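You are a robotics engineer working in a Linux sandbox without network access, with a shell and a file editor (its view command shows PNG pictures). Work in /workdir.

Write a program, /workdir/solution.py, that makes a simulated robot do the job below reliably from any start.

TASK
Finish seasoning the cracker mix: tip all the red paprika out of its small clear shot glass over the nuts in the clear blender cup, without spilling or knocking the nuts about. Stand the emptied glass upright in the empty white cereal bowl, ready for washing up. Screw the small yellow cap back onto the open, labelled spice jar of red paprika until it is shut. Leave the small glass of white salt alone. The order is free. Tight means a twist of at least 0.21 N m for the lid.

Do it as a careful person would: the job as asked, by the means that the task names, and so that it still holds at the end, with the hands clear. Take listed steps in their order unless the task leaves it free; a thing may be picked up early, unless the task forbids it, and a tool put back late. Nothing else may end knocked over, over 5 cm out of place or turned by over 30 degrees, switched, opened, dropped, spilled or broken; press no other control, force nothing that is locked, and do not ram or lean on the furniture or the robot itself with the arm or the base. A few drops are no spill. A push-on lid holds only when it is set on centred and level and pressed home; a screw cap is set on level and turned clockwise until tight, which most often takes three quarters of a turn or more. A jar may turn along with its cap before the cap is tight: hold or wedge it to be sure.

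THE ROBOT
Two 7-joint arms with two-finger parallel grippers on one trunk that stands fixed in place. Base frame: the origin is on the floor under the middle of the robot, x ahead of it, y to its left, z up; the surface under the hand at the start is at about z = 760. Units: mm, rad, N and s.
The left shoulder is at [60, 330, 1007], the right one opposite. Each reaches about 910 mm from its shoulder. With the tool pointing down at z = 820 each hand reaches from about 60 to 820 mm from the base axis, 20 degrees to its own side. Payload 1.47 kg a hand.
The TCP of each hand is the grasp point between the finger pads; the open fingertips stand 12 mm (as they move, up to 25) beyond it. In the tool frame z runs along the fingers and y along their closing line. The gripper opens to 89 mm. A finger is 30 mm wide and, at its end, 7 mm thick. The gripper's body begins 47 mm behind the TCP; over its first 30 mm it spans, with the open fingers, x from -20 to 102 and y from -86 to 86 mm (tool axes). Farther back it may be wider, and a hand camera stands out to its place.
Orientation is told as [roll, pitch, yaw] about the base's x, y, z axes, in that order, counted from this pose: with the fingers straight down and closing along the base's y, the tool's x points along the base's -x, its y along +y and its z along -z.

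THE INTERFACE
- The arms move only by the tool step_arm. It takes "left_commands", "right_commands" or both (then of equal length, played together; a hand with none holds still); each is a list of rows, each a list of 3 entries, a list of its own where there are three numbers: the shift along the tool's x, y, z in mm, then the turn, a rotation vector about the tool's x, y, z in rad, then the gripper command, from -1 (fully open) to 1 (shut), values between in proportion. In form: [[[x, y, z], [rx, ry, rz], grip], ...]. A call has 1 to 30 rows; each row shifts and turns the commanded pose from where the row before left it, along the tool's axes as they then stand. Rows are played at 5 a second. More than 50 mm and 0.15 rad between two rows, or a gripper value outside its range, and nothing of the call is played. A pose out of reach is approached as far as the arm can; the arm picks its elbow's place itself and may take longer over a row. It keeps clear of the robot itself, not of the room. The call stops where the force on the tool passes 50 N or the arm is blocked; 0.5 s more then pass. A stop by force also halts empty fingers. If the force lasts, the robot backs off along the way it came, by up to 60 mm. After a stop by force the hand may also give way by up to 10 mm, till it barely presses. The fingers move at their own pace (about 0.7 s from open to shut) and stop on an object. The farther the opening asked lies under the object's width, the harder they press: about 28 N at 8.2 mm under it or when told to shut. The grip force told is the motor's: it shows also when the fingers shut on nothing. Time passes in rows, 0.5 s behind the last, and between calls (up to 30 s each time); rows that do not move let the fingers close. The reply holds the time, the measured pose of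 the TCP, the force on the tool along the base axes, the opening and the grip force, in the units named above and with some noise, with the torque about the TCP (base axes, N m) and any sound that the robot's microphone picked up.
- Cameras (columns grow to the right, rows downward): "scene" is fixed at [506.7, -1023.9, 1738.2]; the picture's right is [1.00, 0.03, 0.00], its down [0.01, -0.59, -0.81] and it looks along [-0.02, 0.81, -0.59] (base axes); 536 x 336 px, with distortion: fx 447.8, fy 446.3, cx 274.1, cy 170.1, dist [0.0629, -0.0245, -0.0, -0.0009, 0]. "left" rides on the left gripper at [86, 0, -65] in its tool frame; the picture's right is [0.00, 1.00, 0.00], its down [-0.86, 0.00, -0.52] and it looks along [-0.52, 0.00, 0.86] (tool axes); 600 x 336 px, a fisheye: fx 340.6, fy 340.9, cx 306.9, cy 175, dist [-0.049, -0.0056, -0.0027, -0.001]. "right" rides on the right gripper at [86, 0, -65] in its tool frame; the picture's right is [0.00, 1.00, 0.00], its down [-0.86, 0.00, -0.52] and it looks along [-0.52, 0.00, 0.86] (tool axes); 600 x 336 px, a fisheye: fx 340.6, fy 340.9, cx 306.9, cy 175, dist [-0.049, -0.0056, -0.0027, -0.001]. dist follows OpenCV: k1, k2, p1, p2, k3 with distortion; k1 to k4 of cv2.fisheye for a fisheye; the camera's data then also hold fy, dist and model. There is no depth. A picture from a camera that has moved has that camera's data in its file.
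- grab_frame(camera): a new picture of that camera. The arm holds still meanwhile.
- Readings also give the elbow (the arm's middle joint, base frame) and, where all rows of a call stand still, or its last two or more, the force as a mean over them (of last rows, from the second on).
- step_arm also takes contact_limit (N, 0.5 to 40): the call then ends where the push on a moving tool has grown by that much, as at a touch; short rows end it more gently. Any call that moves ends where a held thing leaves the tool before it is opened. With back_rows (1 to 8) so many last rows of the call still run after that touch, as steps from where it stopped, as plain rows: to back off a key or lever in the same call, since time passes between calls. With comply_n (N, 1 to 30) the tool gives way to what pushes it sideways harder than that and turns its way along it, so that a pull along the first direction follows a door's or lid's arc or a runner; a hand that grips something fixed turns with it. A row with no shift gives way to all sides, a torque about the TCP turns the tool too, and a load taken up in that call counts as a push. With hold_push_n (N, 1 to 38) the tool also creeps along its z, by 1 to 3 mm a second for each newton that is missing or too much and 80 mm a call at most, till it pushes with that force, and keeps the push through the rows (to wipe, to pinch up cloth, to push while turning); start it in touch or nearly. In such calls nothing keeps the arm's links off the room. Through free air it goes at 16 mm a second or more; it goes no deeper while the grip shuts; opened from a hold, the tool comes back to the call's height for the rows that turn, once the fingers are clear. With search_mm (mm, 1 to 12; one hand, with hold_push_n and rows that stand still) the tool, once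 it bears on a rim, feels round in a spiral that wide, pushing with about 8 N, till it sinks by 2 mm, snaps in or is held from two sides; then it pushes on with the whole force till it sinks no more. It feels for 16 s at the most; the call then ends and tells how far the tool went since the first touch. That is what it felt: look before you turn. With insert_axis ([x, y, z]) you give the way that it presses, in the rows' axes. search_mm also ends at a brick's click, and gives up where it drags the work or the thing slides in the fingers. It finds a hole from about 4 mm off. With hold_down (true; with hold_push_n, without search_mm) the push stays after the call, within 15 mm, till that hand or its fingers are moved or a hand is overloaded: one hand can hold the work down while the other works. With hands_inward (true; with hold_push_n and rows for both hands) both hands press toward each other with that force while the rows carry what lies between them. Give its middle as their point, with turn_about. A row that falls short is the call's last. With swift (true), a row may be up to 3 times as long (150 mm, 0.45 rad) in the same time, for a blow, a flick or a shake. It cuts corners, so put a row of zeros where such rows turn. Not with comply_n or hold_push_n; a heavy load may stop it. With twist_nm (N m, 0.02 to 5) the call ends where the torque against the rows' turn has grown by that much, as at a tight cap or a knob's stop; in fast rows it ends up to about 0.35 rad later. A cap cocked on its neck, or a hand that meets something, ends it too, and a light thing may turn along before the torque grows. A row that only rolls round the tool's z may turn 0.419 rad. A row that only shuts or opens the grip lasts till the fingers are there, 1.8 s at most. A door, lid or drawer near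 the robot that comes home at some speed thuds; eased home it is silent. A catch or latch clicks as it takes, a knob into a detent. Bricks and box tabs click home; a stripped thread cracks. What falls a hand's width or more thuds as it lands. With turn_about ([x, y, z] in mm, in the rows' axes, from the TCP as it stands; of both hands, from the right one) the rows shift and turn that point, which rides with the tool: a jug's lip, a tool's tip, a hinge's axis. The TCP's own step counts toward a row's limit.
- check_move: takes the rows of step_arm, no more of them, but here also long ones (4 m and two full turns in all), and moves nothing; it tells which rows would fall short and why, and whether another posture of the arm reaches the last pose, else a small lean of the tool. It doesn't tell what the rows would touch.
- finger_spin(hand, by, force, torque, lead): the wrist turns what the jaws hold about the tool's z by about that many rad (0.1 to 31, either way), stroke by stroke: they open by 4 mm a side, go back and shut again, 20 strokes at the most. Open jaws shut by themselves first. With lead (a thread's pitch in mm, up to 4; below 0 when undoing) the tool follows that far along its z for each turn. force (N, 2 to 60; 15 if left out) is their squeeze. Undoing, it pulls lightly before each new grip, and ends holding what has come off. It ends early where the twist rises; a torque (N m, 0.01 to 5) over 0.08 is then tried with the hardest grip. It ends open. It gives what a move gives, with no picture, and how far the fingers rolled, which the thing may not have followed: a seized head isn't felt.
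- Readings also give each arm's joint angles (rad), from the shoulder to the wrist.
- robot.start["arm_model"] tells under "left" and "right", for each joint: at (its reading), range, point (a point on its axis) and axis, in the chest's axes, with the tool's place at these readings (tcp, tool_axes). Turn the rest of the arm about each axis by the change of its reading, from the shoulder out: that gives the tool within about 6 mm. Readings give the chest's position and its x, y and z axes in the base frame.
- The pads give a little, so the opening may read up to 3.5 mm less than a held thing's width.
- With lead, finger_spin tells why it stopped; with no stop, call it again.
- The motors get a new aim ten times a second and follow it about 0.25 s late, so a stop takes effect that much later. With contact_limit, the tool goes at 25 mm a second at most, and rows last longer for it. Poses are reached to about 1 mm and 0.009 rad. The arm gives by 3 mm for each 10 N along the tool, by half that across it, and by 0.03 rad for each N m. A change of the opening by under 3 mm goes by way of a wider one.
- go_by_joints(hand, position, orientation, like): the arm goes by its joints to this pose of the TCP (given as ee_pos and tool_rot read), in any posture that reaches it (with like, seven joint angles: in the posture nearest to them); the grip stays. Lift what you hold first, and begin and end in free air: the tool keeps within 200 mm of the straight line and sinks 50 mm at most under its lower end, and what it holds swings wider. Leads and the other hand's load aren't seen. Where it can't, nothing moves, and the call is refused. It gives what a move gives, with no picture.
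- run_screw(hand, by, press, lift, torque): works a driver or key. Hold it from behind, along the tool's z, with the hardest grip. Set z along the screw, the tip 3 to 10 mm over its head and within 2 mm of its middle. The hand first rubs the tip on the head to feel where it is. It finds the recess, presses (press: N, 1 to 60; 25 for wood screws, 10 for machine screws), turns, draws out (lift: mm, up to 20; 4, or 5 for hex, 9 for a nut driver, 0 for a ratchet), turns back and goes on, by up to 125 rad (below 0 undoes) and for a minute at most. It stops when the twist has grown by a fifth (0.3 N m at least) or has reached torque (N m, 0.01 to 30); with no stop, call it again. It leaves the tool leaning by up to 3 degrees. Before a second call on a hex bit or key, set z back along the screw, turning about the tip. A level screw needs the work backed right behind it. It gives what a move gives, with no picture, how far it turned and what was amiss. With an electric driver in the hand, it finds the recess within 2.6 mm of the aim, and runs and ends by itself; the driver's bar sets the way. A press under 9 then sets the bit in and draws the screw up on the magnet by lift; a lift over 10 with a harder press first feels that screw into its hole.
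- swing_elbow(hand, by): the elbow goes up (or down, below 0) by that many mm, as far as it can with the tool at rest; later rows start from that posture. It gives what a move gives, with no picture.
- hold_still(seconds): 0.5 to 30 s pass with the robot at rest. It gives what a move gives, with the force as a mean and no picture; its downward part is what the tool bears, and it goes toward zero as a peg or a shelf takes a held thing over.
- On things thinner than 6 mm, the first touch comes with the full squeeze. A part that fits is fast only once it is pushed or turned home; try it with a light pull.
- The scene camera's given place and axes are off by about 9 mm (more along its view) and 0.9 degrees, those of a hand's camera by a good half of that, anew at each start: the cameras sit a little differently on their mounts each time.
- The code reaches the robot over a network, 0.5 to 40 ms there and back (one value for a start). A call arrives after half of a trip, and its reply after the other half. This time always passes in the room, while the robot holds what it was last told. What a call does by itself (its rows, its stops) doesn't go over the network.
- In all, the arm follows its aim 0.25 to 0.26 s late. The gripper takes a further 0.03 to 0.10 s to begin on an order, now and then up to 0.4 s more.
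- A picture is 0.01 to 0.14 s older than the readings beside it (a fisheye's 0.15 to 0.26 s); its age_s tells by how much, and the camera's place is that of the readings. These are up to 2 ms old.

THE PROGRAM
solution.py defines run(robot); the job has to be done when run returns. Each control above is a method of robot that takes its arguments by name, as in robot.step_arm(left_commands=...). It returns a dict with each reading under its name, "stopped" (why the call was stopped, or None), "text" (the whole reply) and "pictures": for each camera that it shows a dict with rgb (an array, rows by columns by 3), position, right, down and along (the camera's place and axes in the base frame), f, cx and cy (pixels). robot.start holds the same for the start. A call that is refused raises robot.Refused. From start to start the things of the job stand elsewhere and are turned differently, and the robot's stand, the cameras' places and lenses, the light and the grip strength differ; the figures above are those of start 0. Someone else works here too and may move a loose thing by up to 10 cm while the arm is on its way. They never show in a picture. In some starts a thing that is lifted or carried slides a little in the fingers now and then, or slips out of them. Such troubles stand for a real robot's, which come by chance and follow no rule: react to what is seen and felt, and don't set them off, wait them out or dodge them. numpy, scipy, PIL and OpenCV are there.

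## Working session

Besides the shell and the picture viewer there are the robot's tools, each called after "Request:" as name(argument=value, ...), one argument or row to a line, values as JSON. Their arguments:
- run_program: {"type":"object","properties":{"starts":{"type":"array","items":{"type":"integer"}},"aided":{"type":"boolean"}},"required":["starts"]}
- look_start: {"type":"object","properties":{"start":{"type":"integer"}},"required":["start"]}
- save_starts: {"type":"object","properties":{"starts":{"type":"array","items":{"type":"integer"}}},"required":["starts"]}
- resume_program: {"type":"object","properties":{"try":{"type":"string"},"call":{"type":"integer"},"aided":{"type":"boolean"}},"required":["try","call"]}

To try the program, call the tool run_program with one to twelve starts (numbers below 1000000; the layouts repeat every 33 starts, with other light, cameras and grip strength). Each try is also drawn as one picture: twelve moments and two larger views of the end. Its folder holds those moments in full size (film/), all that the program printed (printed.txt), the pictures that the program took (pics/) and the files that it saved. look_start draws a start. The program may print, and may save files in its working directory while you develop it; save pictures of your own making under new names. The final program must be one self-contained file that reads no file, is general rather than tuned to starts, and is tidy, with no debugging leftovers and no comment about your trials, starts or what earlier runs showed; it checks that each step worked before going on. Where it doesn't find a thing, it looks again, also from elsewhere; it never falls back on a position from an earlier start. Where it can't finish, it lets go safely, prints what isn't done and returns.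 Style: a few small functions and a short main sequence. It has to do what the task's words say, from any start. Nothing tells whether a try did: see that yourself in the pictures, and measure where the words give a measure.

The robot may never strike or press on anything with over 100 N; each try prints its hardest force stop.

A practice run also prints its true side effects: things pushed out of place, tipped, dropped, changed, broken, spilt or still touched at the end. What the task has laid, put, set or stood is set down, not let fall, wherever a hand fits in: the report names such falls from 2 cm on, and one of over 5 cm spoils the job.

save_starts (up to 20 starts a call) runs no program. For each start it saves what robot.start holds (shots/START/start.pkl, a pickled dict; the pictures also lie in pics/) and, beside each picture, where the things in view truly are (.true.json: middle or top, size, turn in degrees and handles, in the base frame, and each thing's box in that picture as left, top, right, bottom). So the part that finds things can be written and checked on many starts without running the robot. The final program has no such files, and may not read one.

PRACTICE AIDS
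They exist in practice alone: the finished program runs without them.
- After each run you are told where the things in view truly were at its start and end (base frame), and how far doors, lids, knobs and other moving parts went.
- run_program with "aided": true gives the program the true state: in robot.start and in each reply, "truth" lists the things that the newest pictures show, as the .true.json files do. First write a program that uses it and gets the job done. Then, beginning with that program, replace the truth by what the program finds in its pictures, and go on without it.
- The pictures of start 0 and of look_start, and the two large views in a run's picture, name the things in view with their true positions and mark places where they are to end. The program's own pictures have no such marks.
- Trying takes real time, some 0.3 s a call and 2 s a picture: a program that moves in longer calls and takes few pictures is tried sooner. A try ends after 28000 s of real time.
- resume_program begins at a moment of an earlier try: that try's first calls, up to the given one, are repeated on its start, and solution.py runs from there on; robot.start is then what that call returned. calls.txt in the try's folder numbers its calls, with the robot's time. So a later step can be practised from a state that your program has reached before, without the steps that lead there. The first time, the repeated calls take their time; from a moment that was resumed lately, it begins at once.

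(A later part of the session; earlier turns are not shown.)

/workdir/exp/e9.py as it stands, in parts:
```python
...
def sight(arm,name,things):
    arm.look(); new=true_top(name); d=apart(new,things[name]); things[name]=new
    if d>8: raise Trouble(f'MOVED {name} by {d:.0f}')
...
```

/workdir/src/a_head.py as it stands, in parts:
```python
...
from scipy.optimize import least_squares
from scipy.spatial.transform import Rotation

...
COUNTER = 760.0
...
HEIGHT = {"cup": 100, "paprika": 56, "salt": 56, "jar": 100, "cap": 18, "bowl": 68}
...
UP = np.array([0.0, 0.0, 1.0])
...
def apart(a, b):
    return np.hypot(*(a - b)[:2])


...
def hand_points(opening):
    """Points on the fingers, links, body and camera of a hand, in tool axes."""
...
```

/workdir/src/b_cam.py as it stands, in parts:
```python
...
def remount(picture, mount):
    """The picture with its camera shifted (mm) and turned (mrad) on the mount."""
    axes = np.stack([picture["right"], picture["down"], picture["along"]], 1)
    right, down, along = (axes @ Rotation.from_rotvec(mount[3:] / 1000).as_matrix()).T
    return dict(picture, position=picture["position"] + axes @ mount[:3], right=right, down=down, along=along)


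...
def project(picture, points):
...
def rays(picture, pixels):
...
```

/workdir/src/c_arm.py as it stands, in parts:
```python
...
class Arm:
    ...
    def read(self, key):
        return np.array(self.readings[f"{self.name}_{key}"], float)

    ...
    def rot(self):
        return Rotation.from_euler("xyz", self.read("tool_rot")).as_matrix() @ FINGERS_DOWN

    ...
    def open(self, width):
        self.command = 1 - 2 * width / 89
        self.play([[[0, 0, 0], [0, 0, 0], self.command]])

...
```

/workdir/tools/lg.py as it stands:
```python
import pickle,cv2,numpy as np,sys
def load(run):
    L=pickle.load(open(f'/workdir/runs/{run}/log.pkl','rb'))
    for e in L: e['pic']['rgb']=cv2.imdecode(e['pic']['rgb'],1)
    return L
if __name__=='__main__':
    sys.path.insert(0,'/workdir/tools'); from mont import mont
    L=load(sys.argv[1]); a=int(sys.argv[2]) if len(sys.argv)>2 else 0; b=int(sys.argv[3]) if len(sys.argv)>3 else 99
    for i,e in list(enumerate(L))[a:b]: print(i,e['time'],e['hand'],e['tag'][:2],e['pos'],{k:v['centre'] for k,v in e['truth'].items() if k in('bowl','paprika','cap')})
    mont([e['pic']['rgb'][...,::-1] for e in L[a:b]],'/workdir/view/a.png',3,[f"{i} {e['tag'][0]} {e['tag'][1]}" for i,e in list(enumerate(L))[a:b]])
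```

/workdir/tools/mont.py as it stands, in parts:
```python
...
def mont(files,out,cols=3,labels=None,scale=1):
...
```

```bash
cd /workdir && cat tools/t5.py tools/cam.py tools/mont.py tools/inhand.py tools/plans.py; cat shots/0/pics/*left.true.json | head -c 5000; ls shots/0 shots/0/pics; python3 tools/lg.py 014_start3 0 10
```

```text
exec(open('/workdir/tools/base.py').read()); exec(open('/workdir/tools/cam.py').read())
import sys
from scipy.optimize import least_squares
P=pickle.load(open('runs/007_start6/e4.pkl','rb'))
def top(pic,z,x0,x1,y0,y1,s=1.):
    X,Y=np.meshgrid(np.arange(x0,x1,s),np.arange(y0,y1,s),indexing='ij')
    W=np.stack([X,Y,z+0*X],-1); uv=project(pic,W).astype(np.float32)
    im=cv2.remap(pic['rgb'],uv[...,0],uv[...,1],cv2.INTER_CUBIC)
    ok=(uv[...,0]>3)&(uv[...,0]<596)&(uv[...,1]>3)&(uv[...,1]<332)&~((uv[...,1]>235)&((abs(uv[...,0]-150)<70)|(abs(uv[...,0]-470)<70)))
    return im,ok,uv
def adj(pic,c):
    A=np.stack([pic['right'],pic['down'],pic['along']],1); B=A@Rot.from_rotvec(c[3:6]/1000).as_matrix()
    q=dict(pic,position=pic['position']+A@c[:3],right=B[:,0],down=B[:,1],along=B[:,2])
    if len(c)>6: q.update(f=pic['f']+c[6],fy=pic['fy']+c[6],cx=pic['cx']+c[7],cy=pic['cy']+c[8],dist=pic['dist']+[c[9]/1000,0,0,0])
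    return q
for hand in ('left','right'):
  pics=[p[2] for p in P if p[1]==hand]
  for p in P:
    if p[1]==hand:
        R=rot_of(p[3][hand+'_tool_rot']); q=p[2]; print((R.T@(q['position']-p[3][hand+'_ee_pos'])).round(1),(R.T@q['along']).round(4),(R.T@q['right']).round(4))
  F=[]
  for pic in pics:
    im,ok,uv=top(pic,770,250,900,-300,400,0.8)
    g=cv2.cvtColor(im,cv2.COLOR_RGB2GRAY).astype(np.float32)
    g=np.log(g+20); g=g-cv2.GaussianBlur(g,(0,0),12); g=np.clip(128+g*500,0,255).astype(np.uint8)
    ok=cv2.erode(ok.astype(np.uint8),np.ones((15,15),np.uint8))
    k,d=cv2.SIFT_create(3000,contrastThreshold=0.02,enable_precise_upscale=True).detectAndCompute(g,ok)
    xy=np.array([q.pt for q in k],np.float32)
    pu=cv2.remap(uv,xy[None,:,0],xy[None,:,1],cv2.INTER_LINEAR)[0]
    F.append((xy*0.8,d,pu))
  M=[]
  for i in range(len(F)):
    for j in range(i):
      ms=cv2.BFMatcher().knnMatch(F[i][1],F[j][1],2)
      ms=[a for a,b in ms if a.distance<.8*b.distance and np.linalg.norm(F[i][0][a.queryIdx]-F[j][0][a.trainIdx])<40]
      M.append((i,j,F[i][2][[m.queryIdx for m in ms]],F[j][2][[m.trainIdx for m in ms]]))
  def onz(p,uv,z):
    d=rays(p,uv); return p['position']+d*((z-p['position'][2])/d[:,2])[:,None]
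  def pl(c,i,j,a,b,z=760):
    return (onz(adj(pics[i],c),a,z)-onz(adj(pics[j],c),b,z))[:,:2]
  def tri(c,i,j,a,b):
    p,q=adj(pics[i],c),adj(pics[j],c); u,v=rays(p,a),rays(q,b); w=q['position']-p['position']
    n=np.cross(u,v); nn=np.linalg.norm(n,axis=1)
    t=np.einsum('ij,ij->i',np.cross(w,v),n)/nn**2
    return n@w/nn, p['position']+u*t[:,None]
  def res(c,sel): return np.concatenate([tri(c,*m)[0] for m in sel]+[c[:3]/10,c[3:]/20])
  def res2(c,sel): return np.concatenate([pl(c,*m).ravel() for m in sel]+[c[:3]/10,c[3:]/20])
  for name,use,n in [('all',range(10),6),('intr',range(10),10),('0123',[0,1,2,3],6),('02',[0,2],6),('013',[0,1,3],6),('4567',[4,5,6,7],6),('1346',[1,3,4,6],6)]:
   for f in (res,res2):
    sel=[m for m in M if m[0] in use and m[1] in use and len(m[2]) and (m[0],m[1]) not in((7,0),(9,0),(9,7))]
    c=np.zeros(n)
    for fs in (3,.5): c=least_squares(f,c,args=(sel,),loss='cauchy',f_scale=fs).x
    r=f(c,sel); Z=np.concatenate([tri(c,*m)[1][:,2] for m in sel])
    print(name,f.__name__,c.round(2),len(r),np.median(abs(r)).round(2),np.median(Z[abs(Z-760)<10]).round(1),np.median(Z[abs(Z-788)<10]).round(1))
    if name=='all' and f==res2:
        for m in M:
            if m[1]==0: r=pl(c,*m); print(m[:2],np.median(r,0).round(1),end=' | ')
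        print()
def project(pic,P):
    d=np.asarray(P,float)-pic['position']
    x,y,z=d@pic['right'],d@pic['down'],d@pic['along']
    k=pic['dist']
    if pic['model']=='fisheye':
        r=np.hypot(x,y)+1e-9; t=np.arctan2(r,z); t2=t*t
        s=t*(1+t2*(k[0]+t2*(k[1]+t2*(k[2]+t2*k[3]))))/r
        return np.stack([pic['cx']+pic['f']*x*s,pic['cy']+pic['fy']*y*s],-1)
    x,y=x/z,y/z; r2=x*x+y*y; s=1+r2*(k[0]+r2*k[1])
    return np.stack([pic['cx']+pic['f']*x*s,pic['cy']+pic['fy']*y*s],-1)
def rays(pic,uv):
    uv=np.asarray(uv,float); k=pic['dist']
    x,y=(uv[...,0]-pic['cx'])/pic['f'],(uv[...,1]-pic['cy'])/pic['fy']
    r=np.hypot(x,y)+1e-9; t=r.copy()
    for _ in range(8):
        t2=t*t; t=r/(1+t2*(k[0]+t2*(k[1]+t2*(k[2]+t2*k[3]))))
    s=np.sin(t)/r
    return (x*s)[...,None]*pic['right']+(y*s)[...,None]*pic['down']+np.cos(t)[...,None]*pic['along']
import sys,cv2,numpy as np
def mont(files,out,cols=3,labels=None,scale=1):
    ims=[cv2.imread(f) if isinstance(f,str) else f for f in files]
    H=max(i.shape[0] for i in ims);W=max(i.shape[1] for i in ims)
    rows=(len(ims)+cols-1)//cols
    M=np.zeros((rows*H,cols*W,3),np.uint8)
    for k,i in enumerate(ims):
        y,x=k//cols*H,k%cols*W
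        M[y:y+i.shape[0],x:x+i.shape[1]]=i
        if labels: cv2.putText(M,str(labels[k]),(x+4,y+16),0,0.55,(0,255,255),2)
    if scale!=1: M=cv2.resize(M,None,fx=scale,fy=scale,interpolation=cv2.INTER_CUBIC)
    cv2.imwrite(out,M)
if __name__=='__main__':
    out=sys.argv[1]; cols=int(sys.argv[2]); mont(sys.argv[3:],out,cols,[f.split('/')[-1] for f in sys.argv[3:]])
import sys; sys.path[:0]=['/workdir/tools']
from lg import load
import numpy as np
for run in sys.argv[1:]:
    print(run)
    for i,e in enumerate(load(run)):
        if i<10: continue
        o=''
        for k in('paprika','cap'):
            t=e['truth'].get(k)
            if t and np.linalg.norm(np.array(t['centre'])-e['pos'])<70 : o+=f" {k} {(e['rot'].T@(np.array(t['centre'])-e['pos'])).round(1)} tilt {t['tilt']} tool {np.degrees(np.arccos(-e['rot'][2,2])):.0f} age {e['time']-t['time']:.0f} w {e['width']}"
        if o: print(' ',i,e['time'],e['hand'],e['tag'][:2],o)
import sys; sys.path[:0]=['/workdir','/workdir/tools']
import solution as S, pickle, numpy as np, time
from summ import truth
np.set_printoptions(suppress=True,linewidth=200)
class R: pass
def layout(s):
    r=R(); r.start=pickle.load(open(f'shots/{s}/start.pkl','rb')); T=truth(s)
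    arms=[S.Arm(r,n,r.start) for n in('left','right')]
    B=np.array(T['blender cup']['centre'])
    return arms,dict(cup=B+[0,0,50],salt=B+[-79,75,6],cap=B+[-228,-81,-60],paprika=np.array(T['paprika glass']['centre'])+[0,0,28],jar=np.array(T['spice jar']['centre'])+[0,0,50],bowl=np.array(T['bowl']['top'])+[0,0,60])
if __name__=='__main__':
  for s in range(33):
    arms,th=layout(s)
    t=time.time()
    try:
        a,az,lean,off=S.plan_glass_grip(arms,th); pos=th['paprika']+off; rot=S.tool(az,lean)
        o=f"{a.name[0]} az {np.degrees(az):4.0f} lean {np.degrees(lean):.0f} slack {a.slack(pos,rot):4.0f} gap {a.room([(pos,rot),(pos+S.hover(rot),rot)],57,th,789,['paprika']):3.0f}"
    except S.Trouble as e: o=str(e)
    P=S.plan_jar_hold(arms,th)
    if P:
        h,c,az,q=P[0]; f,l=S.stroke(c,th['jar'],az); pl=S.forward(h.model,q[None])[2][0]+h.chest
        o+=f" | jar {th['jar'][:2]} {h.name[0]} az {np.degrees(az):4.0f} s {f-l:.1f} q {q.round(1)} E{pl[3].round()} W{pl[4].round()} n{len(P)}"
    print(s,o,round(time.time()-t,1))
{"time_s": 0.0, "things": [{"name": "paprika glass", "centre": [894.0, 123.0, 788.0], "size": [41.0, 40.0, 56.0], "yaw": -108.0, "tilt": 0, "foot_top_z": [760.0, 816.0], "box": [256, 290, 274, 313]}, {"name": "blender cup", "centre": [748.0, 101.0, 838.0], "size": [101.0, 104.0, 100.0], "yaw": -90.0, "tilt": 0, "foot_top_z": [788.0, 888.0], "box": [217, 245, 273, 309]}, {"name": "bowl", "top": [387.0, -163.0, 768.0], "size": [54.0, 54.0], "yaw": -133.0}, {"name": "spice jar", "centre": [333.0, 167.0, 810.0], "size": [43.0, 43.0, 100.0], "yaw": -51.0, "tilt": 0, "foot_top_z": [760.0, 860.0], "box": [250, 38, 286, 77]}, {"name": "cereal bowl", "centre": [387.0, -163.0, 794.0], "size": [150.0, 148.0, 68.0], "yaw": -133.0, "tilt": 0, "foot_top_z":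 [760.0, 828.0], "box": [53, 60, 128, 150]}, {"name": "lid", "centre": [520.0, 20.0, 769.0], "size": [39.0, 39.0, 18.0], "yaw": -90.0, "tilt": 0, "foot_top_z": [760.0, 778.0], "box": [187, 146, 209, 169]}]}shots/0:
pics
start.pkl

shots/0/pics:
000_left.json
000_left.png
000_left.true.json
000_right.json
000_right.png
000_right.true.json
000_scene.json
000_scene.png
000_scene.true.json
0 5.8 left ['survey', 'run'] [ 480.2  170.  1080.3] {'paprika': [689.0, 152.0, 816.0], 'bowl': [377.0, -360.0, 794]}
1 9.7 left ['survey', 'run'] [ 420.    35.2 1099.8] {'paprika': [689.0, 152.0, 816.0], 'bowl': [377.0, -360.0, 794.0], 'cap': [470.0, -30.0, 769.0]}
2 12.7 left ['survey', 'run'] [ 330.1  175.  1100.3] {'paprika': [689.0, 152.0, 816.0], 'bowl': [377.0, -360.0, 794.0], 'cap': [470.0, -30.0, 769.0]}
3 16.0 left ['survey', 'run'] [ 719.6  119.8 1039.6] {'paprika': [689.0, 152.0, 816.0], 'bowl': [377.0, -360.0, 794], 'cap': [470.0, -30.0, 769.0]}
4 20.9 left ['survey', 'run'] [ 610.1  250.3 1040.4] {'paprika': [689.0, 152.0, 816.0], 'bowl': [377.0, -360.0, 794], 'cap': [470.0, -30.0, 769.0]}
5 28.5 right ['survey', 'run'] [ 479.8  -59.4 1079.7] {'paprika': [689.0, 152.0, 816.0], 'bowl': [377.0, -360.0, 794], 'cap': [470.0, -30.0, 769.0]}
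6 32.4 right ['survey', 'run'] [ 420.1   75.1 1100.2] {'paprika': [689.0, 152.0, 816.0], 'bowl': [377.0, -360.0, 794], 'cap': [470.0, -30.0, 769.0]}
7 35.5 right ['survey', 'run'] [ 330.   -64.5 1099.7] {'paprika': [689.0, 152.0, 816.0], 'bowl': [377.0, -360.0, 794.0], 'cap': [470.0, -30.0, 769.0]}
8 38.8 right ['survey', 'run'] [ 720.2  -10.  1039.6] {'paprika': [689.0, 152.0, 816.0], 'bowl': [377.0, -360.0, 794], 'cap': [470.0, -30.0, 769.0]}
9 43.7 right ['survey', 'run'] [ 609.9 -140.  1039.8] {'paprika': [689.0, 152.0, 816.0], 'bowl': [377.0, -360.0, 794], 'cap': [470.0, -30.0, 769.0]}
```

View /workdir/view/a.png

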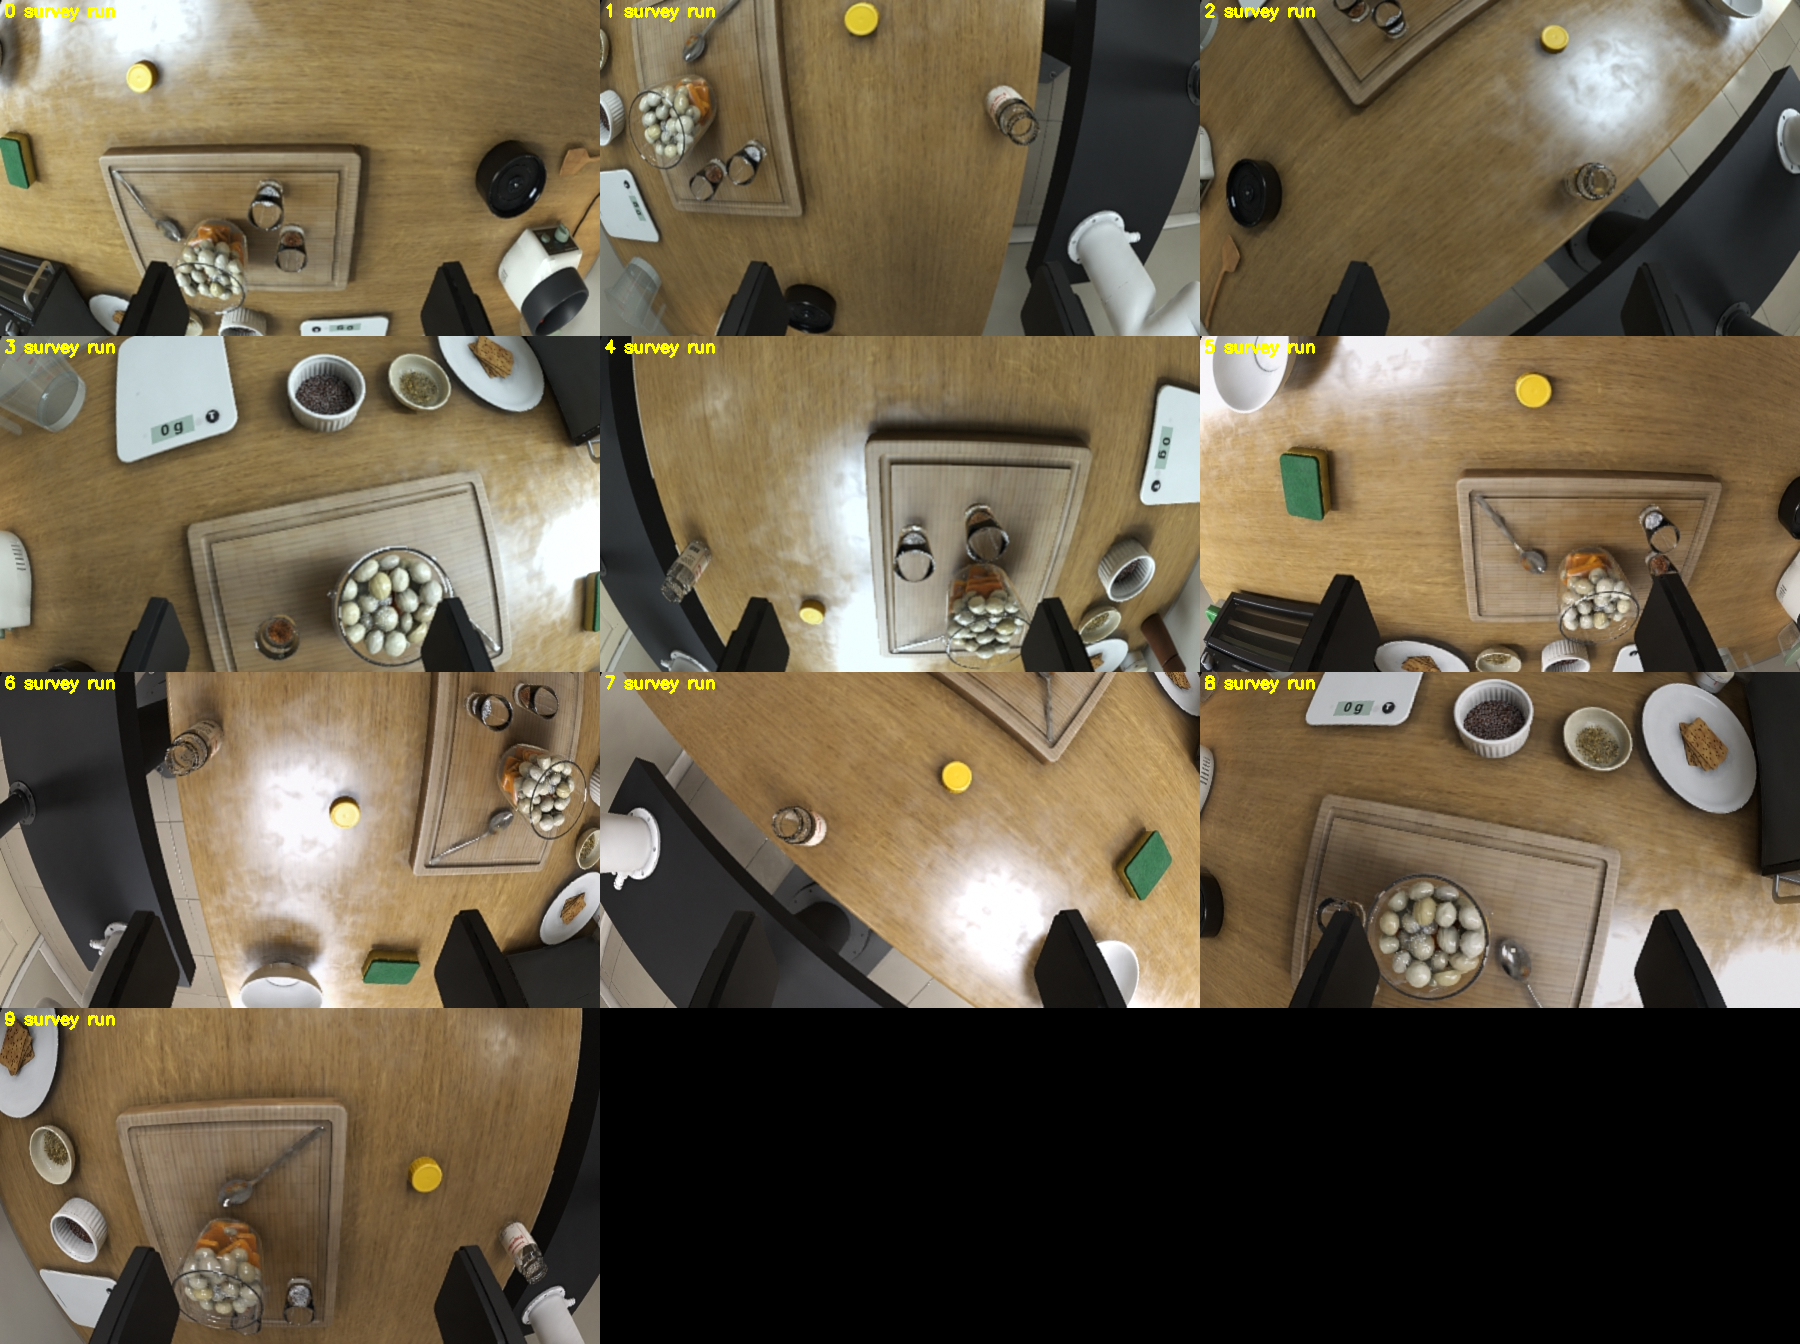

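```bash
cd /workdir && cat > src/d_see.py <<'EOF'
def unhidden(picture, pos, rot, opening):
    """A mask of the pixels that the fingers leave free."""
    mask = np.full(picture["rgb"].shape[:2], 255, np.uint8)
    points = hand_points(round(opening))
    for side in (1, -1):
        finger = points[(points[:, 2] > -46) & (points[:, 1] * side > 0)]
        cv2.fillConvexPoly(mask, cv2.convexHull(project(picture, pos + finger @ rot.T).astype(np.int32)), 0)
    return cv2.erode(mask, np.ones((7, 7), np.uint8), borderValue=0)


def plane(low, high, z, step):
    """A level grid of points."""
    x, y = np.meshgrid(np.arange(low[0], high[0], step), np.arange(low[1], high[1], step), indexing="ij")
    return np.stack([x, y, np.full_like(x, z)], -1)


def sample(picture, points):
    """The picture's colours at a grid of points in space, and which of them are in sight."""
    pixels = project(picture, points).astype(np.float32)
    return (cv2.remap(picture["rgb"].astype(np.float32), pixels, None, cv2.INTER_LINEAR),
            cv2.remap(picture["free"], pixels, None, cv2.INTER_NEAREST) > 0)


def wood_grain(picture):
    """Marks in the counter's grain: their places, their descriptors and their pixels."""
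    grid = plane(picture["position"] - 420, picture["position"] + 420, COUNTER, 0.8)
    colours, seen = sample(picture, grid)
    grey = np.log(colours.mean(-1) + 20)
    grey = np.clip(128 + 500 * (grey - cv2.GaussianBlur(grey, (0, 0), 12)), 0, 255).astype(np.uint8)
    finder = cv2.SIFT_create(3000, contrastThreshold=0.02, enable_precise_upscale=True)
    marks, descriptors = finder.detectAndCompute(grey, cv2.erode(seen.astype(np.uint8), np.ones((15, 15), np.uint8)))
    places = grid[0, 0] + 0.8 * np.array([[*mark.pt[::-1], 0] for mark in marks])
    return places, descriptors, project(picture, places)


def calibrate(pictures):
    """The camera's shift and turn on its mount that make the pictures agree on the counter's grain."""
    marks, pairs = [wood_grain(picture) for picture in pictures], []
    for i, j in itertools.combinations(range(len(pictures)), 2):
        matches = np.array([(a.queryIdx, a.trainIdx) for a, b in cv2.BFMatcher().knnMatch(marks[i][1], marks[j][1], 2)
                            if a.distance < 0.8 * b.distance and apart(marks[i][0][a.queryIdx], marks[j][0][a.trainIdx]) < 40])
        if len(matches):
            pairs.append((i, j, marks[i][2][matches[:, 0]], marks[j][2][matches[:, 1]]))

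    def on_counter(picture, pixels):
        ways = rays(picture, pixels)
        return picture["position"][:2] + ways[:, :2] * (COUNTER - picture["position"][2]) / ways[:, 2:]

    def misfit(mount, tolerance):
        moved = [remount(picture, mount) for picture in pictures]
        gaps = np.concatenate([on_counter(moved[i], a) - on_counter(moved[j], b) for i, j, a, b in pairs]) / tolerance
        squares = (gaps ** 2).sum(1, keepdims=True) + 1e-9
        return np.r_[(gaps * np.sqrt(np.log1p(squares) / squares)).ravel(), mount / [4, 4, 4, 10, 10, 10]]

    mount = np.zeros(6)
    for tolerance in (5, 2, 0.7):
        mount = least_squares(misfit, mount, args=(tolerance,)).x
    global DBG
    r = misfit(mount, 0.7)[:-6].reshape(-1, 2); DBG = len(r), int((np.linalg.norm(r, axis=1) < 1.2).sum()), [len(p[2]) for p in pairs]
    return mount


EOF
cat > tools/vis.py <<'EOF'
import sys,pickle,time; sys.path[:0]=['/workdir/tools']
for f in ('a_head','b_cam','d_see'): exec(open(f'/workdir/src/{f}.py').read())
from lg import load
from mont import mont
np.set_printoptions(suppress=True,linewidth=220,precision=2)
def getlog(run,cal=True):
    import os
    L=load(run)
    for e in L:
        e['pic']['free']=unhidden(e['pic'],e['pos'],e['rot'],e['width'])
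    if cal:
        fn=f'/workdir/runs/{run}/mount.pkl'
        if not os.path.exists(fn):
            M={h:calibrate([e['pic'] for e in L if e['hand']==h and e['tag'][0]=='survey'][:6]) for h in('left','right')}
            pickle.dump(M,open(fn,'wb'))
        M=pickle.load(open(fn,'rb'))
        for e in L: e['raw']=e['pic']; e['pic']=remount(e['pic'],M[e['hand']])
    return L
def top(e,n): return np.array(e['truth'][n]['centre'],float)+HEIGHT[n]/2*UP
EOF
cat > tools/v1.py <<'EOF'
exec(open('/workdir/tools/vis.py').read())
for run in sys.argv[1:]:
    L=getlog(run,False)
    for h in('left','right'):
        P=[e['pic'] for e in L if e['hand']==h and e['tag'][0]=='survey']
        t=time.time(); m=calibrate(P); print(run,h,m,DBG,round(time.time()-t,1))
        for k in range(0):
            print('    ',calibrate(P[:k]+P[k+1:])-m)
ims=[]
for e in L[8:20]:
    im=e['pic']['rgb'][...,::-1].copy(); c,_=cv2.findContours(e['pic']['free'],cv2.RETR_LIST,cv2.CHAIN_APPROX_NONE); cv2.drawContours(im,c,-1,(0,255,0),1); ims.append(im)
mont(ims,'view/a.png',3)
EOF
python3 tools/v1.py 011_start0 011_start1 012_start0 012_start25 012_start3 012_start7 014_start3 014_start7 014_start8 014_start11
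```

```text
011_start0 left [-1.74  1.37  1.73 -8.37 -8.33  2.65] (1299, 953, [168, 619, 3, 73, 178, 76, 44, 17, 73, 48]) 2.8
011_start0 right [  1.87   3.22  -0.39   0.07 -10.87  -3.91] (1284, 929, [34, 471, 25, 241, 47, 95, 97, 2, 176, 96]) 2.6
011_start1 left [-0.29 -2.13 -0.36  2.72 -7.29  1.65] (929, 597, [62, 358, 1, 59, 100, 88, 64, 25, 95, 77]) 2.6
011_start1 right [-2.73  4.28 -7.21 -6.96 -0.56  1.38] (939, 614, [58, 387, 6, 81, 81, 46, 111, 1, 119, 49]) 2.8
012_start0 left [-1.54  1.15  1.85 -8.79 -7.58 -1.24] (1373, 950, [230, 502, 9, 55, 321, 6, 42, 4, 93, 111]) 2.9
012_start0 right [  2.08   3.53  -0.61   0.67 -11.    -3.51] (1474, 1097, [185, 636, 27, 211, 98, 24, 61, 137, 95]) 2.8
012_start25 left [ 0.9  -1.49  6.08  2.02  0.69  6.51] (1428, 893, [147, 404, 12, 77, 276, 6, 152, 11, 215, 128]) 3.1
012_start25 right [ 6.89 -1.02 -4.65 -1.74 -1.74 -5.73] (1119, 683, [116, 463, 24, 103, 143, 13, 86, 1, 104, 66]) 2.8
012_start3 left [ 1.03 -5.49 -3.25  6.01  3.4   0.65] (1456, 935, [182, 490, 1, 67, 281, 3, 89, 14, 179, 150]) 3.1
012_start3 right [ 0.58  3.59  8.78 -0.45  4.45  2.53] (1079, 688, [146, 488, 42, 108, 112, 2, 37, 86, 58]) 2.7
012_start7 left [ 3.13  2.7  -0.5  -0.2   1.22  4.6 ] (1194, 797, [92, 347, 11, 74, 228, 11, 143, 13, 173, 102]) 2.8
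012_start7 right [-1.28  0.76  9.66 -0.03  4.17  0.88] (1006, 543, [112, 445, 20, 94, 157, 2, 49, 81, 46]) 2.9
014_start3 left [ 0.77 -5.65 -2.98  5.96  3.82  1.03] (1502, 1038, [164, 505, 4, 63, 334, 2, 69, 16, 199, 146]) 3.2
014_start3 right [ 0.22  3.7   8.36 -0.24  4.32  2.08] (1057, 658, [122, 501, 43, 102, 99, 8, 48, 88, 46]) 2.9
014_start7 left [ 3.33  2.41 -0.34 -0.42  0.81  4.58] (1159, 762, [105, 357, 11, 75, 219, 7, 121, 14, 142, 108]) 3.2
014_start7 right [-1.49  0.45  9.53 -0.48  4.68  1.75] (989, 487, [111, 417, 28, 85, 170, 5, 44, 70, 59]) 3.2
014_start8 left [ 2.91  1.12  0.6  -2.85 -3.51 -2.47] (1532, 1132, [233, 514, 11, 43, 386, 14, 62, 2, 120, 147]) 2.9
014_start8 right [ 6.15  3.31 -5.44  5.21  1.9  -1.23] (1364, 973, [129, 631, 59, 170, 80, 26, 65, 2, 140, 62]) 4.7
014_start11 left [ 0.44  1.59  4.09 -3.31 -2.92  2.18] (1187, 731, [100, 400, 17, 40, 243, 18, 111, 16, 158, 84]) 3.9
014_start11 right [  3.91   0.1  -10.12  -5.42  -6.69  -9.35] (1299, 1011, [123, 463, 17, 113, 196, 18, 132, 172, 65]) 3.8
```

View /workdir/view/a.png

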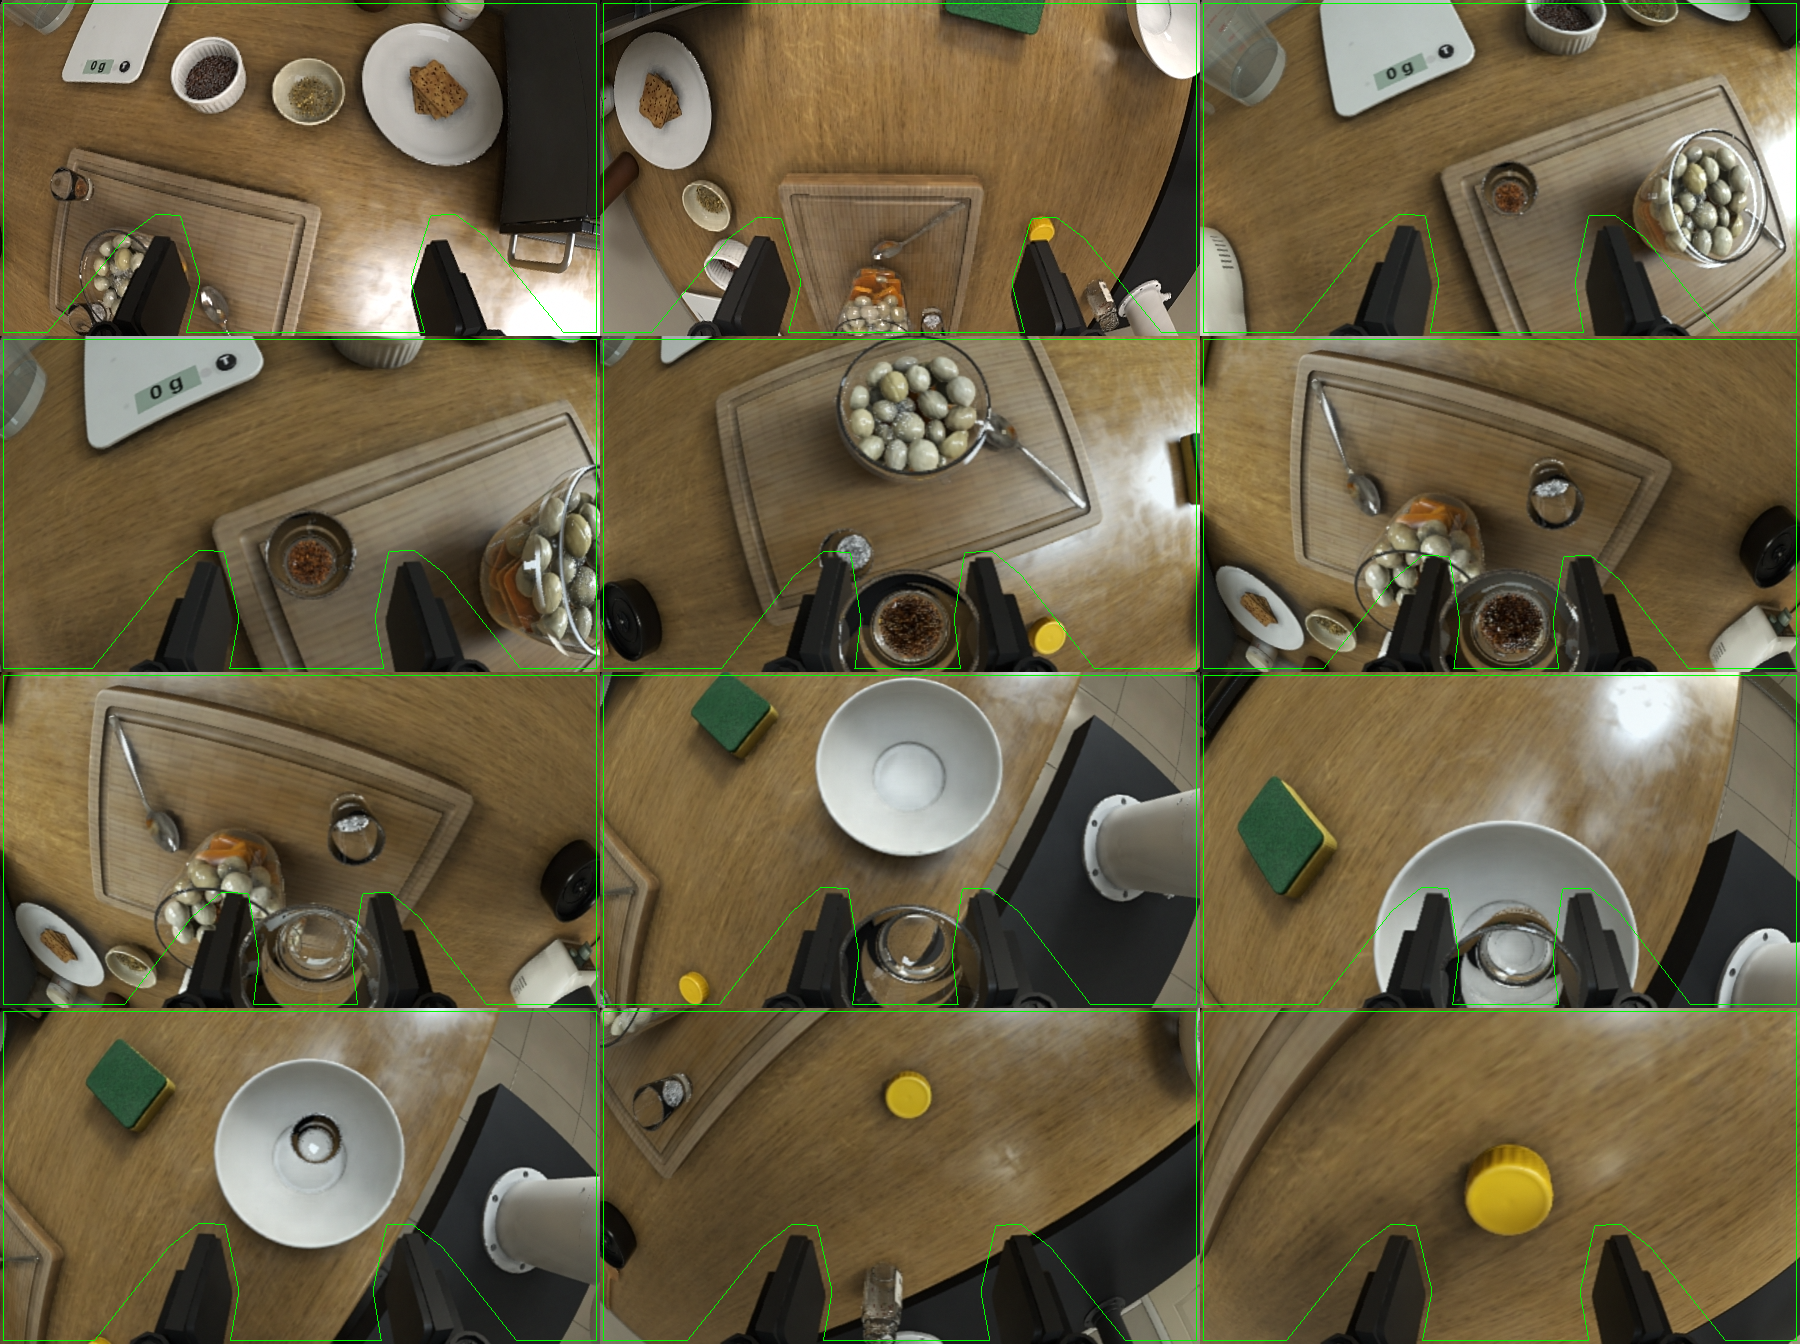

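```bash
cd /workdir && cat >> src/d_see.py <<'EOF'
def edges(picture, grid):
    """The edges on a grid as complex numbers of doubled angle, so that light to dark and dark to light count alike."""
    colours, seen = sample(picture, grid)
    seen = cv2.erode(seen.astype(np.uint8), np.ones((5, 5), np.uint8))
    shades = cv2.GaussianBlur(np.log(colours + 25), (0, 0), 0.8)
    slope = cv2.Sobel(shades, -1, 0, 1, scale=1 / 8) + 1j * cv2.Sobel(shades, -1, 1, 0, scale=1 / 8)
    return seen * (slope ** 2).mean(-1) / ((np.abs(slope) ** 2).mean(-1) + EPS ** 2), seen
EPS=0.04


def ring_map(pictures, grid, radius, width, doubt):
    """How well all pictures together show a level circle round each point of the grid."""
    step = grid[1, 0, 0] - grid[0, 0, 0]
    reach = int((radius + 3 * width) / step)
    span = step * np.arange(-reach, reach + 1)
    offset = span[:, None] + 1j * span + 1e-9
    band = np.exp(-0.5 * ((np.abs(offset) - radius) / width) ** 2)
    band /= band.sum()
    found, seen = map(sum, zip(*(edges(picture, grid) for picture in pictures)))
    along = fftconvolve(found, band * (offset.conj() / np.abs(offset)) ** 2, "same").real
    return along / (fftconvolve(seen, band, "same") + doubt)


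EOF
sed -i 's/^from scipy.spatial.transform/from scipy.signal import fftconvolve\nfrom scipy.spatial.transform/' src/a_head.py
cat > tools/v2.py <<'EOF'
exec(open('/workdir/tools/vis.py').read())
RING={'cup':(51,888),'paprika':(19.5,844),'low':(19.5,816),'jar':(16,860),'cap':(19,778),'bowl':(74,828)}
for run in sys.argv[1:]:
    L=getlog(run); S=[e for e in L if e['tag'][0]=='survey']; P=[e['pic'] for e in S]; ims=[]
    T={n:top(S[-1],n) for n in S[-1]['truth']}; print(run,T)
    for n,(r,z) in RING.items():
        t=time.time(); g=plane((140,-600),(1060,520),z,1.5); m=ring_map(P,g,r,1.5,1.0); o=''; mm=m.copy()
        for k in range(4):
            i=np.unravel_index(mm.argmax(),m.shape); o+=f' {g[i][:2]} {mm[i]:.2f}'; mm[np.linalg.norm(g-g[i],axis=-1)<30]=0
        print('  ',n,o,round(time.time()-t,1))
        ims.append(cv2.cvtColor(np.clip(m*600+40,0,255).astype(np.uint8)[::-1,::-1].copy(),cv2.COLOR_GRAY2BGR))
mont(ims,'view/a.png',3,list(RING),0.8)
EOF
python3 tools/v2.py 011_start0 011_start1 012_start25 014_start7 014_start8 014_start11 014_start3
```

```text
011_start0 {'paprika': array([894., 123., 816.]), 'cup': array([748., 101., 888.]), 'bowl': array([ 387., -163.,  828.]), 'jar': array([333., 167., 860.]), 'cap': array([520.,  20., 778.]), 'salt': array([669., 176., 844.])}
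   cup  [755.   94.5] 0.25 [570.5 411. ] 0.22 [ 866.  -184.5] 0.17 [866.  175.5] 0.15 1.1
   paprika  [668.  175.5] 0.40 [332.  166.5] 0.23 [899. -69.] 0.19 [939.5  36. ] 0.18 0.9
   low  [893.  121.5] 0.31 [332.  166.5] 0.27 [ 854. -300.] 0.23 [963.5 109.5] 0.21 0.9
   jar  [332.  166.5] 0.34 [719. 111.] 0.22 [764.   67.5] 0.20 [779.   94.5] 0.17 0.9
   cap  [519.5  18. ] 0.63 [984.5 -30. ] 0.27 [984.5 358.5] 0.24 [990.5 246. ] 0.23 1.0
   bowl  [ 386. -162.] 0.61 [ 971. -147.] 0.23 [611.  481.5] 0.16 [641.  448.5] 0.14 1.1
011_start1 {'paprika': array([662., 289., 844.]), 'cup': array([698., 151., 888.]), 'bowl': array([436., -64., 828.]), 'jar': array([495., 187., 860.]), 'cap': array([470.,  70., 778.]), 'salt': array([619., 226., 844.])}
   cup  [698. 150.] 0.28 [533.  445.5] 0.18 [155. 210.] 0.17 [ 836. -153.] 0.16 1.0
   paprika  [617.  226.5] 0.38 [662.  289.5] 0.33 [1002.5  -61.5] 0.19 [734. 159.] 0.18 0.8
   low  [911.  154.5] 0.23 [612.5 219. ] 0.21 [ 141.5 -231. ] 0.19 [494. 189.] 0.17 0.7
   jar  [494. 186.] 0.24 [729.5 145.5] 0.23 [965.  -73.5] 0.19 [ 780.5 -571.5] 0.18 0.8
   cap  [468.5  70.5] 0.72 [936.5  24. ] 0.29 [ 987.5 -157.5] 0.25 [608. 519.] 0.23 0.9
   bowl  [435.5 -63. ] 0.70 [ 929.  -103.5] 0.21 [554. 519.] 0.14 [953. 303.] 0.14 0.9
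012_start25 {'paprika': array([793.,  88., 816.]), 'cup': array([648., 101., 888.]), 'bowl': array([ 278., -286.,  828.]), 'jar': array([238.,  59., 860.]), 'salt': array([569., 176., 844.]), 'cap': array([420.,  20., 778.])}
   cup  [512. 420.] 0.26 [650.  100.5] 0.25 [632.  499.5] 0.23 [ 144.5 -183. ] 0.22 0.9
   paprika  [567.5 175.5] 0.50 [239.  60.] 0.22 [413.   9.] 0.21 [1001.  -66.] 0.20 0.8
   low  [791.  87.] 0.47 [233.  60.] 0.29 [1059.5 -204. ] 0.25 [569. 177.] 0.22 0.7
   jar  [234.5  60. ] 0.28 [ 993.5 -160.5] 0.24 [408.5   4.5] 0.21 [617.  511.5] 0.20 0.8
   cap  [417.5  19.5] 0.63 [887. -24.] 0.32 [1059.5 -204. ] 0.28 [ 936.5 -205.5] 0.28 0.8
   bowl  [ 275. -285.] 0.48 [521. 492.] 0.19 [ 897.5 -148.5] 0.18 [ 861.5 -154.5] 0.16 0.7
014_start7 {'paprika': array([717., -55., 844.]), 'cup': array([648.,  51., 888.]), 'bowl': array([ 393., -168.,  828.]), 'jar': array([421.,  73., 860.]), 'salt': array([569., 126., 844.]), 'cap': array([420., -30., 778.])}
   cup  [651.5  49.5] 0.25 [512. 387.] 0.25 [632. 471.] 0.25 [ 144.5 -184.5] 0.22 0.8
   paprika  [567.5 126. ] 0.50 [716.  -55.5] 0.49 [420.5  70.5] 0.44 [ 999.5 -102. ] 0.26 0.8
   low  [423.5  73.5] 0.38 [570.5 126. ] 0.23 [1059.5 -252. ] 0.22 [ 758.  -352.5] 0.22 0.8
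   jar  [420.5  73.5] 0.39 [ 992.  -193.5] 0.23 [983.  -97.5] 0.21 [557.  124.5] 0.19 0.8
   cap  [419. -30.] 0.63 [884. 309.] 0.29 [890. 180.] 0.28 [885.5 -72. ] 0.27 0.8
   bowl  [ 393.5 -166.5] 0.63 [ 899.  -190.5] 0.22 [ 863.  -196.5] 0.17 [521. 450.] 0.17 0.8
014_start8 {'paprika': array([895., -47., 816.]), 'cup': array([748.,  51., 888.]), 'bowl': array([ 407., -284.,  828.]), 'jar': array([466., 330., 860.]), 'salt': array([669., 126., 844.]), 'cap': array([520., -30., 778.])}
   cup  [585.5 385.5] 0.27 [752.   49.5] 0.23 [ 146.  -184.5] 0.22 [590.  490.5] 0.17 0.7
   paprika  [669.5 126. ] 0.44 [950.   49.5] 0.21 [494.  -31.5] 0.21 [1040.  -18.] 0.20 0.7
   low  [896. -48.] 0.39 [965.   58.5] 0.28 [ 584.  -301.5] 0.24 [960.5 -66. ] 0.23 0.7
   jar  [876.5 -40.5] 0.24 [467.  331.5] 0.22 [491.  -34.5] 0.21 [941.   49.5] 0.21 0.7
   cap  [519.5 -30. ] 0.64 [984.5 309. ] 0.32 [989. -69.] 0.30 [990.5 178.5] 0.27 0.7
   bowl  [ 407. -282.] 0.54 [ 987.5 -192. ] 0.27 [642.5 426. ] 0.19 [ 945.5 -205.5] 0.17 0.8
014_start11 {'paprika': array([719., 285., 844.]), 'cup': array([648., 151., 888.]), 'bowl': array([ 315., -261.,  828.]), 'jar': array([257., 224., 860.]), 'salt': array([569., 226., 844.]), 'cap': array([420.,  70., 778.])}
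   cup  [645.5 148.5] 0.26 [513.5 450. ] 0.23 [ 146. -183.] 0.22 [507.5 480. ] 0.19 0.8
   paprika  [567.5 226.5] 0.49 [719. 285.] 0.41 [414.5  48. ] 0.26 [962. -78.] 0.20 0.9
   low  [416.   55.5] 0.27 [255.5 223.5] 0.23 [566. 219.] 0.21 [888.5 124.5] 0.20 0.9
   jar  [411.5  42. ] 0.22 [255.5 225. ] 0.21 [ 996.5 -123. ] 0.20 [557. 219.] 0.20 0.9
   cap  [419.  69.] 0.66 [890.  27.] 0.32 [884.  409.5] 0.31 [887.  346.5] 0.27 0.9
   bowl  [ 314.  -259.5] 0.55 [ 902. -111.] 0.18 [ 861.5 -115.5] 0.17 [ 879.5 -139.5] 0.14 0.8
014_start3 {'paprika': array([689., 152., 844.]), 'cup': array([698.,  51., 888.]), 'bowl': array([ 377., -360.,  828.]), 'jar': array([300.,  71., 860.]), 'salt': array([619., 126., 844.]), 'cap': array([470., -30., 778.])}
   cup  [702.5  49.5] 0.26 [549.5 385.5] 0.25 [ 144.5 -186. ] 0.23 [ 386.  -307.5] 0.20 0.8
   paprika  [617. 126.] 0.45 [689.  151.5] 0.43 [300.5  69. ] 0.29 [1001.   -16.5] 0.20 0.9
   low  [296.  72.] 0.32 [914.  57.] 0.25 [618.5 124.5] 0.22 [ 807.5 -352.5] 0.21 0.9
   jar  [297.5  70.5] 0.34 [605.  124.5] 0.20 [896.   49.5] 0.19 [ 896. -468.] 0.19 0.9
   cap  [468.5 -30. ] 0.63 [933.5 310.5] 0.32 [938. -72.] 0.29 [ 987.5 -256.5] 0.28 0.7
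   bowl  [ 377.  -358.5] 0.40 [ 941.  -190.5] 0.22 [567.5 451.5] 0.18 [ 899. -204.] 0.16 0.7
```

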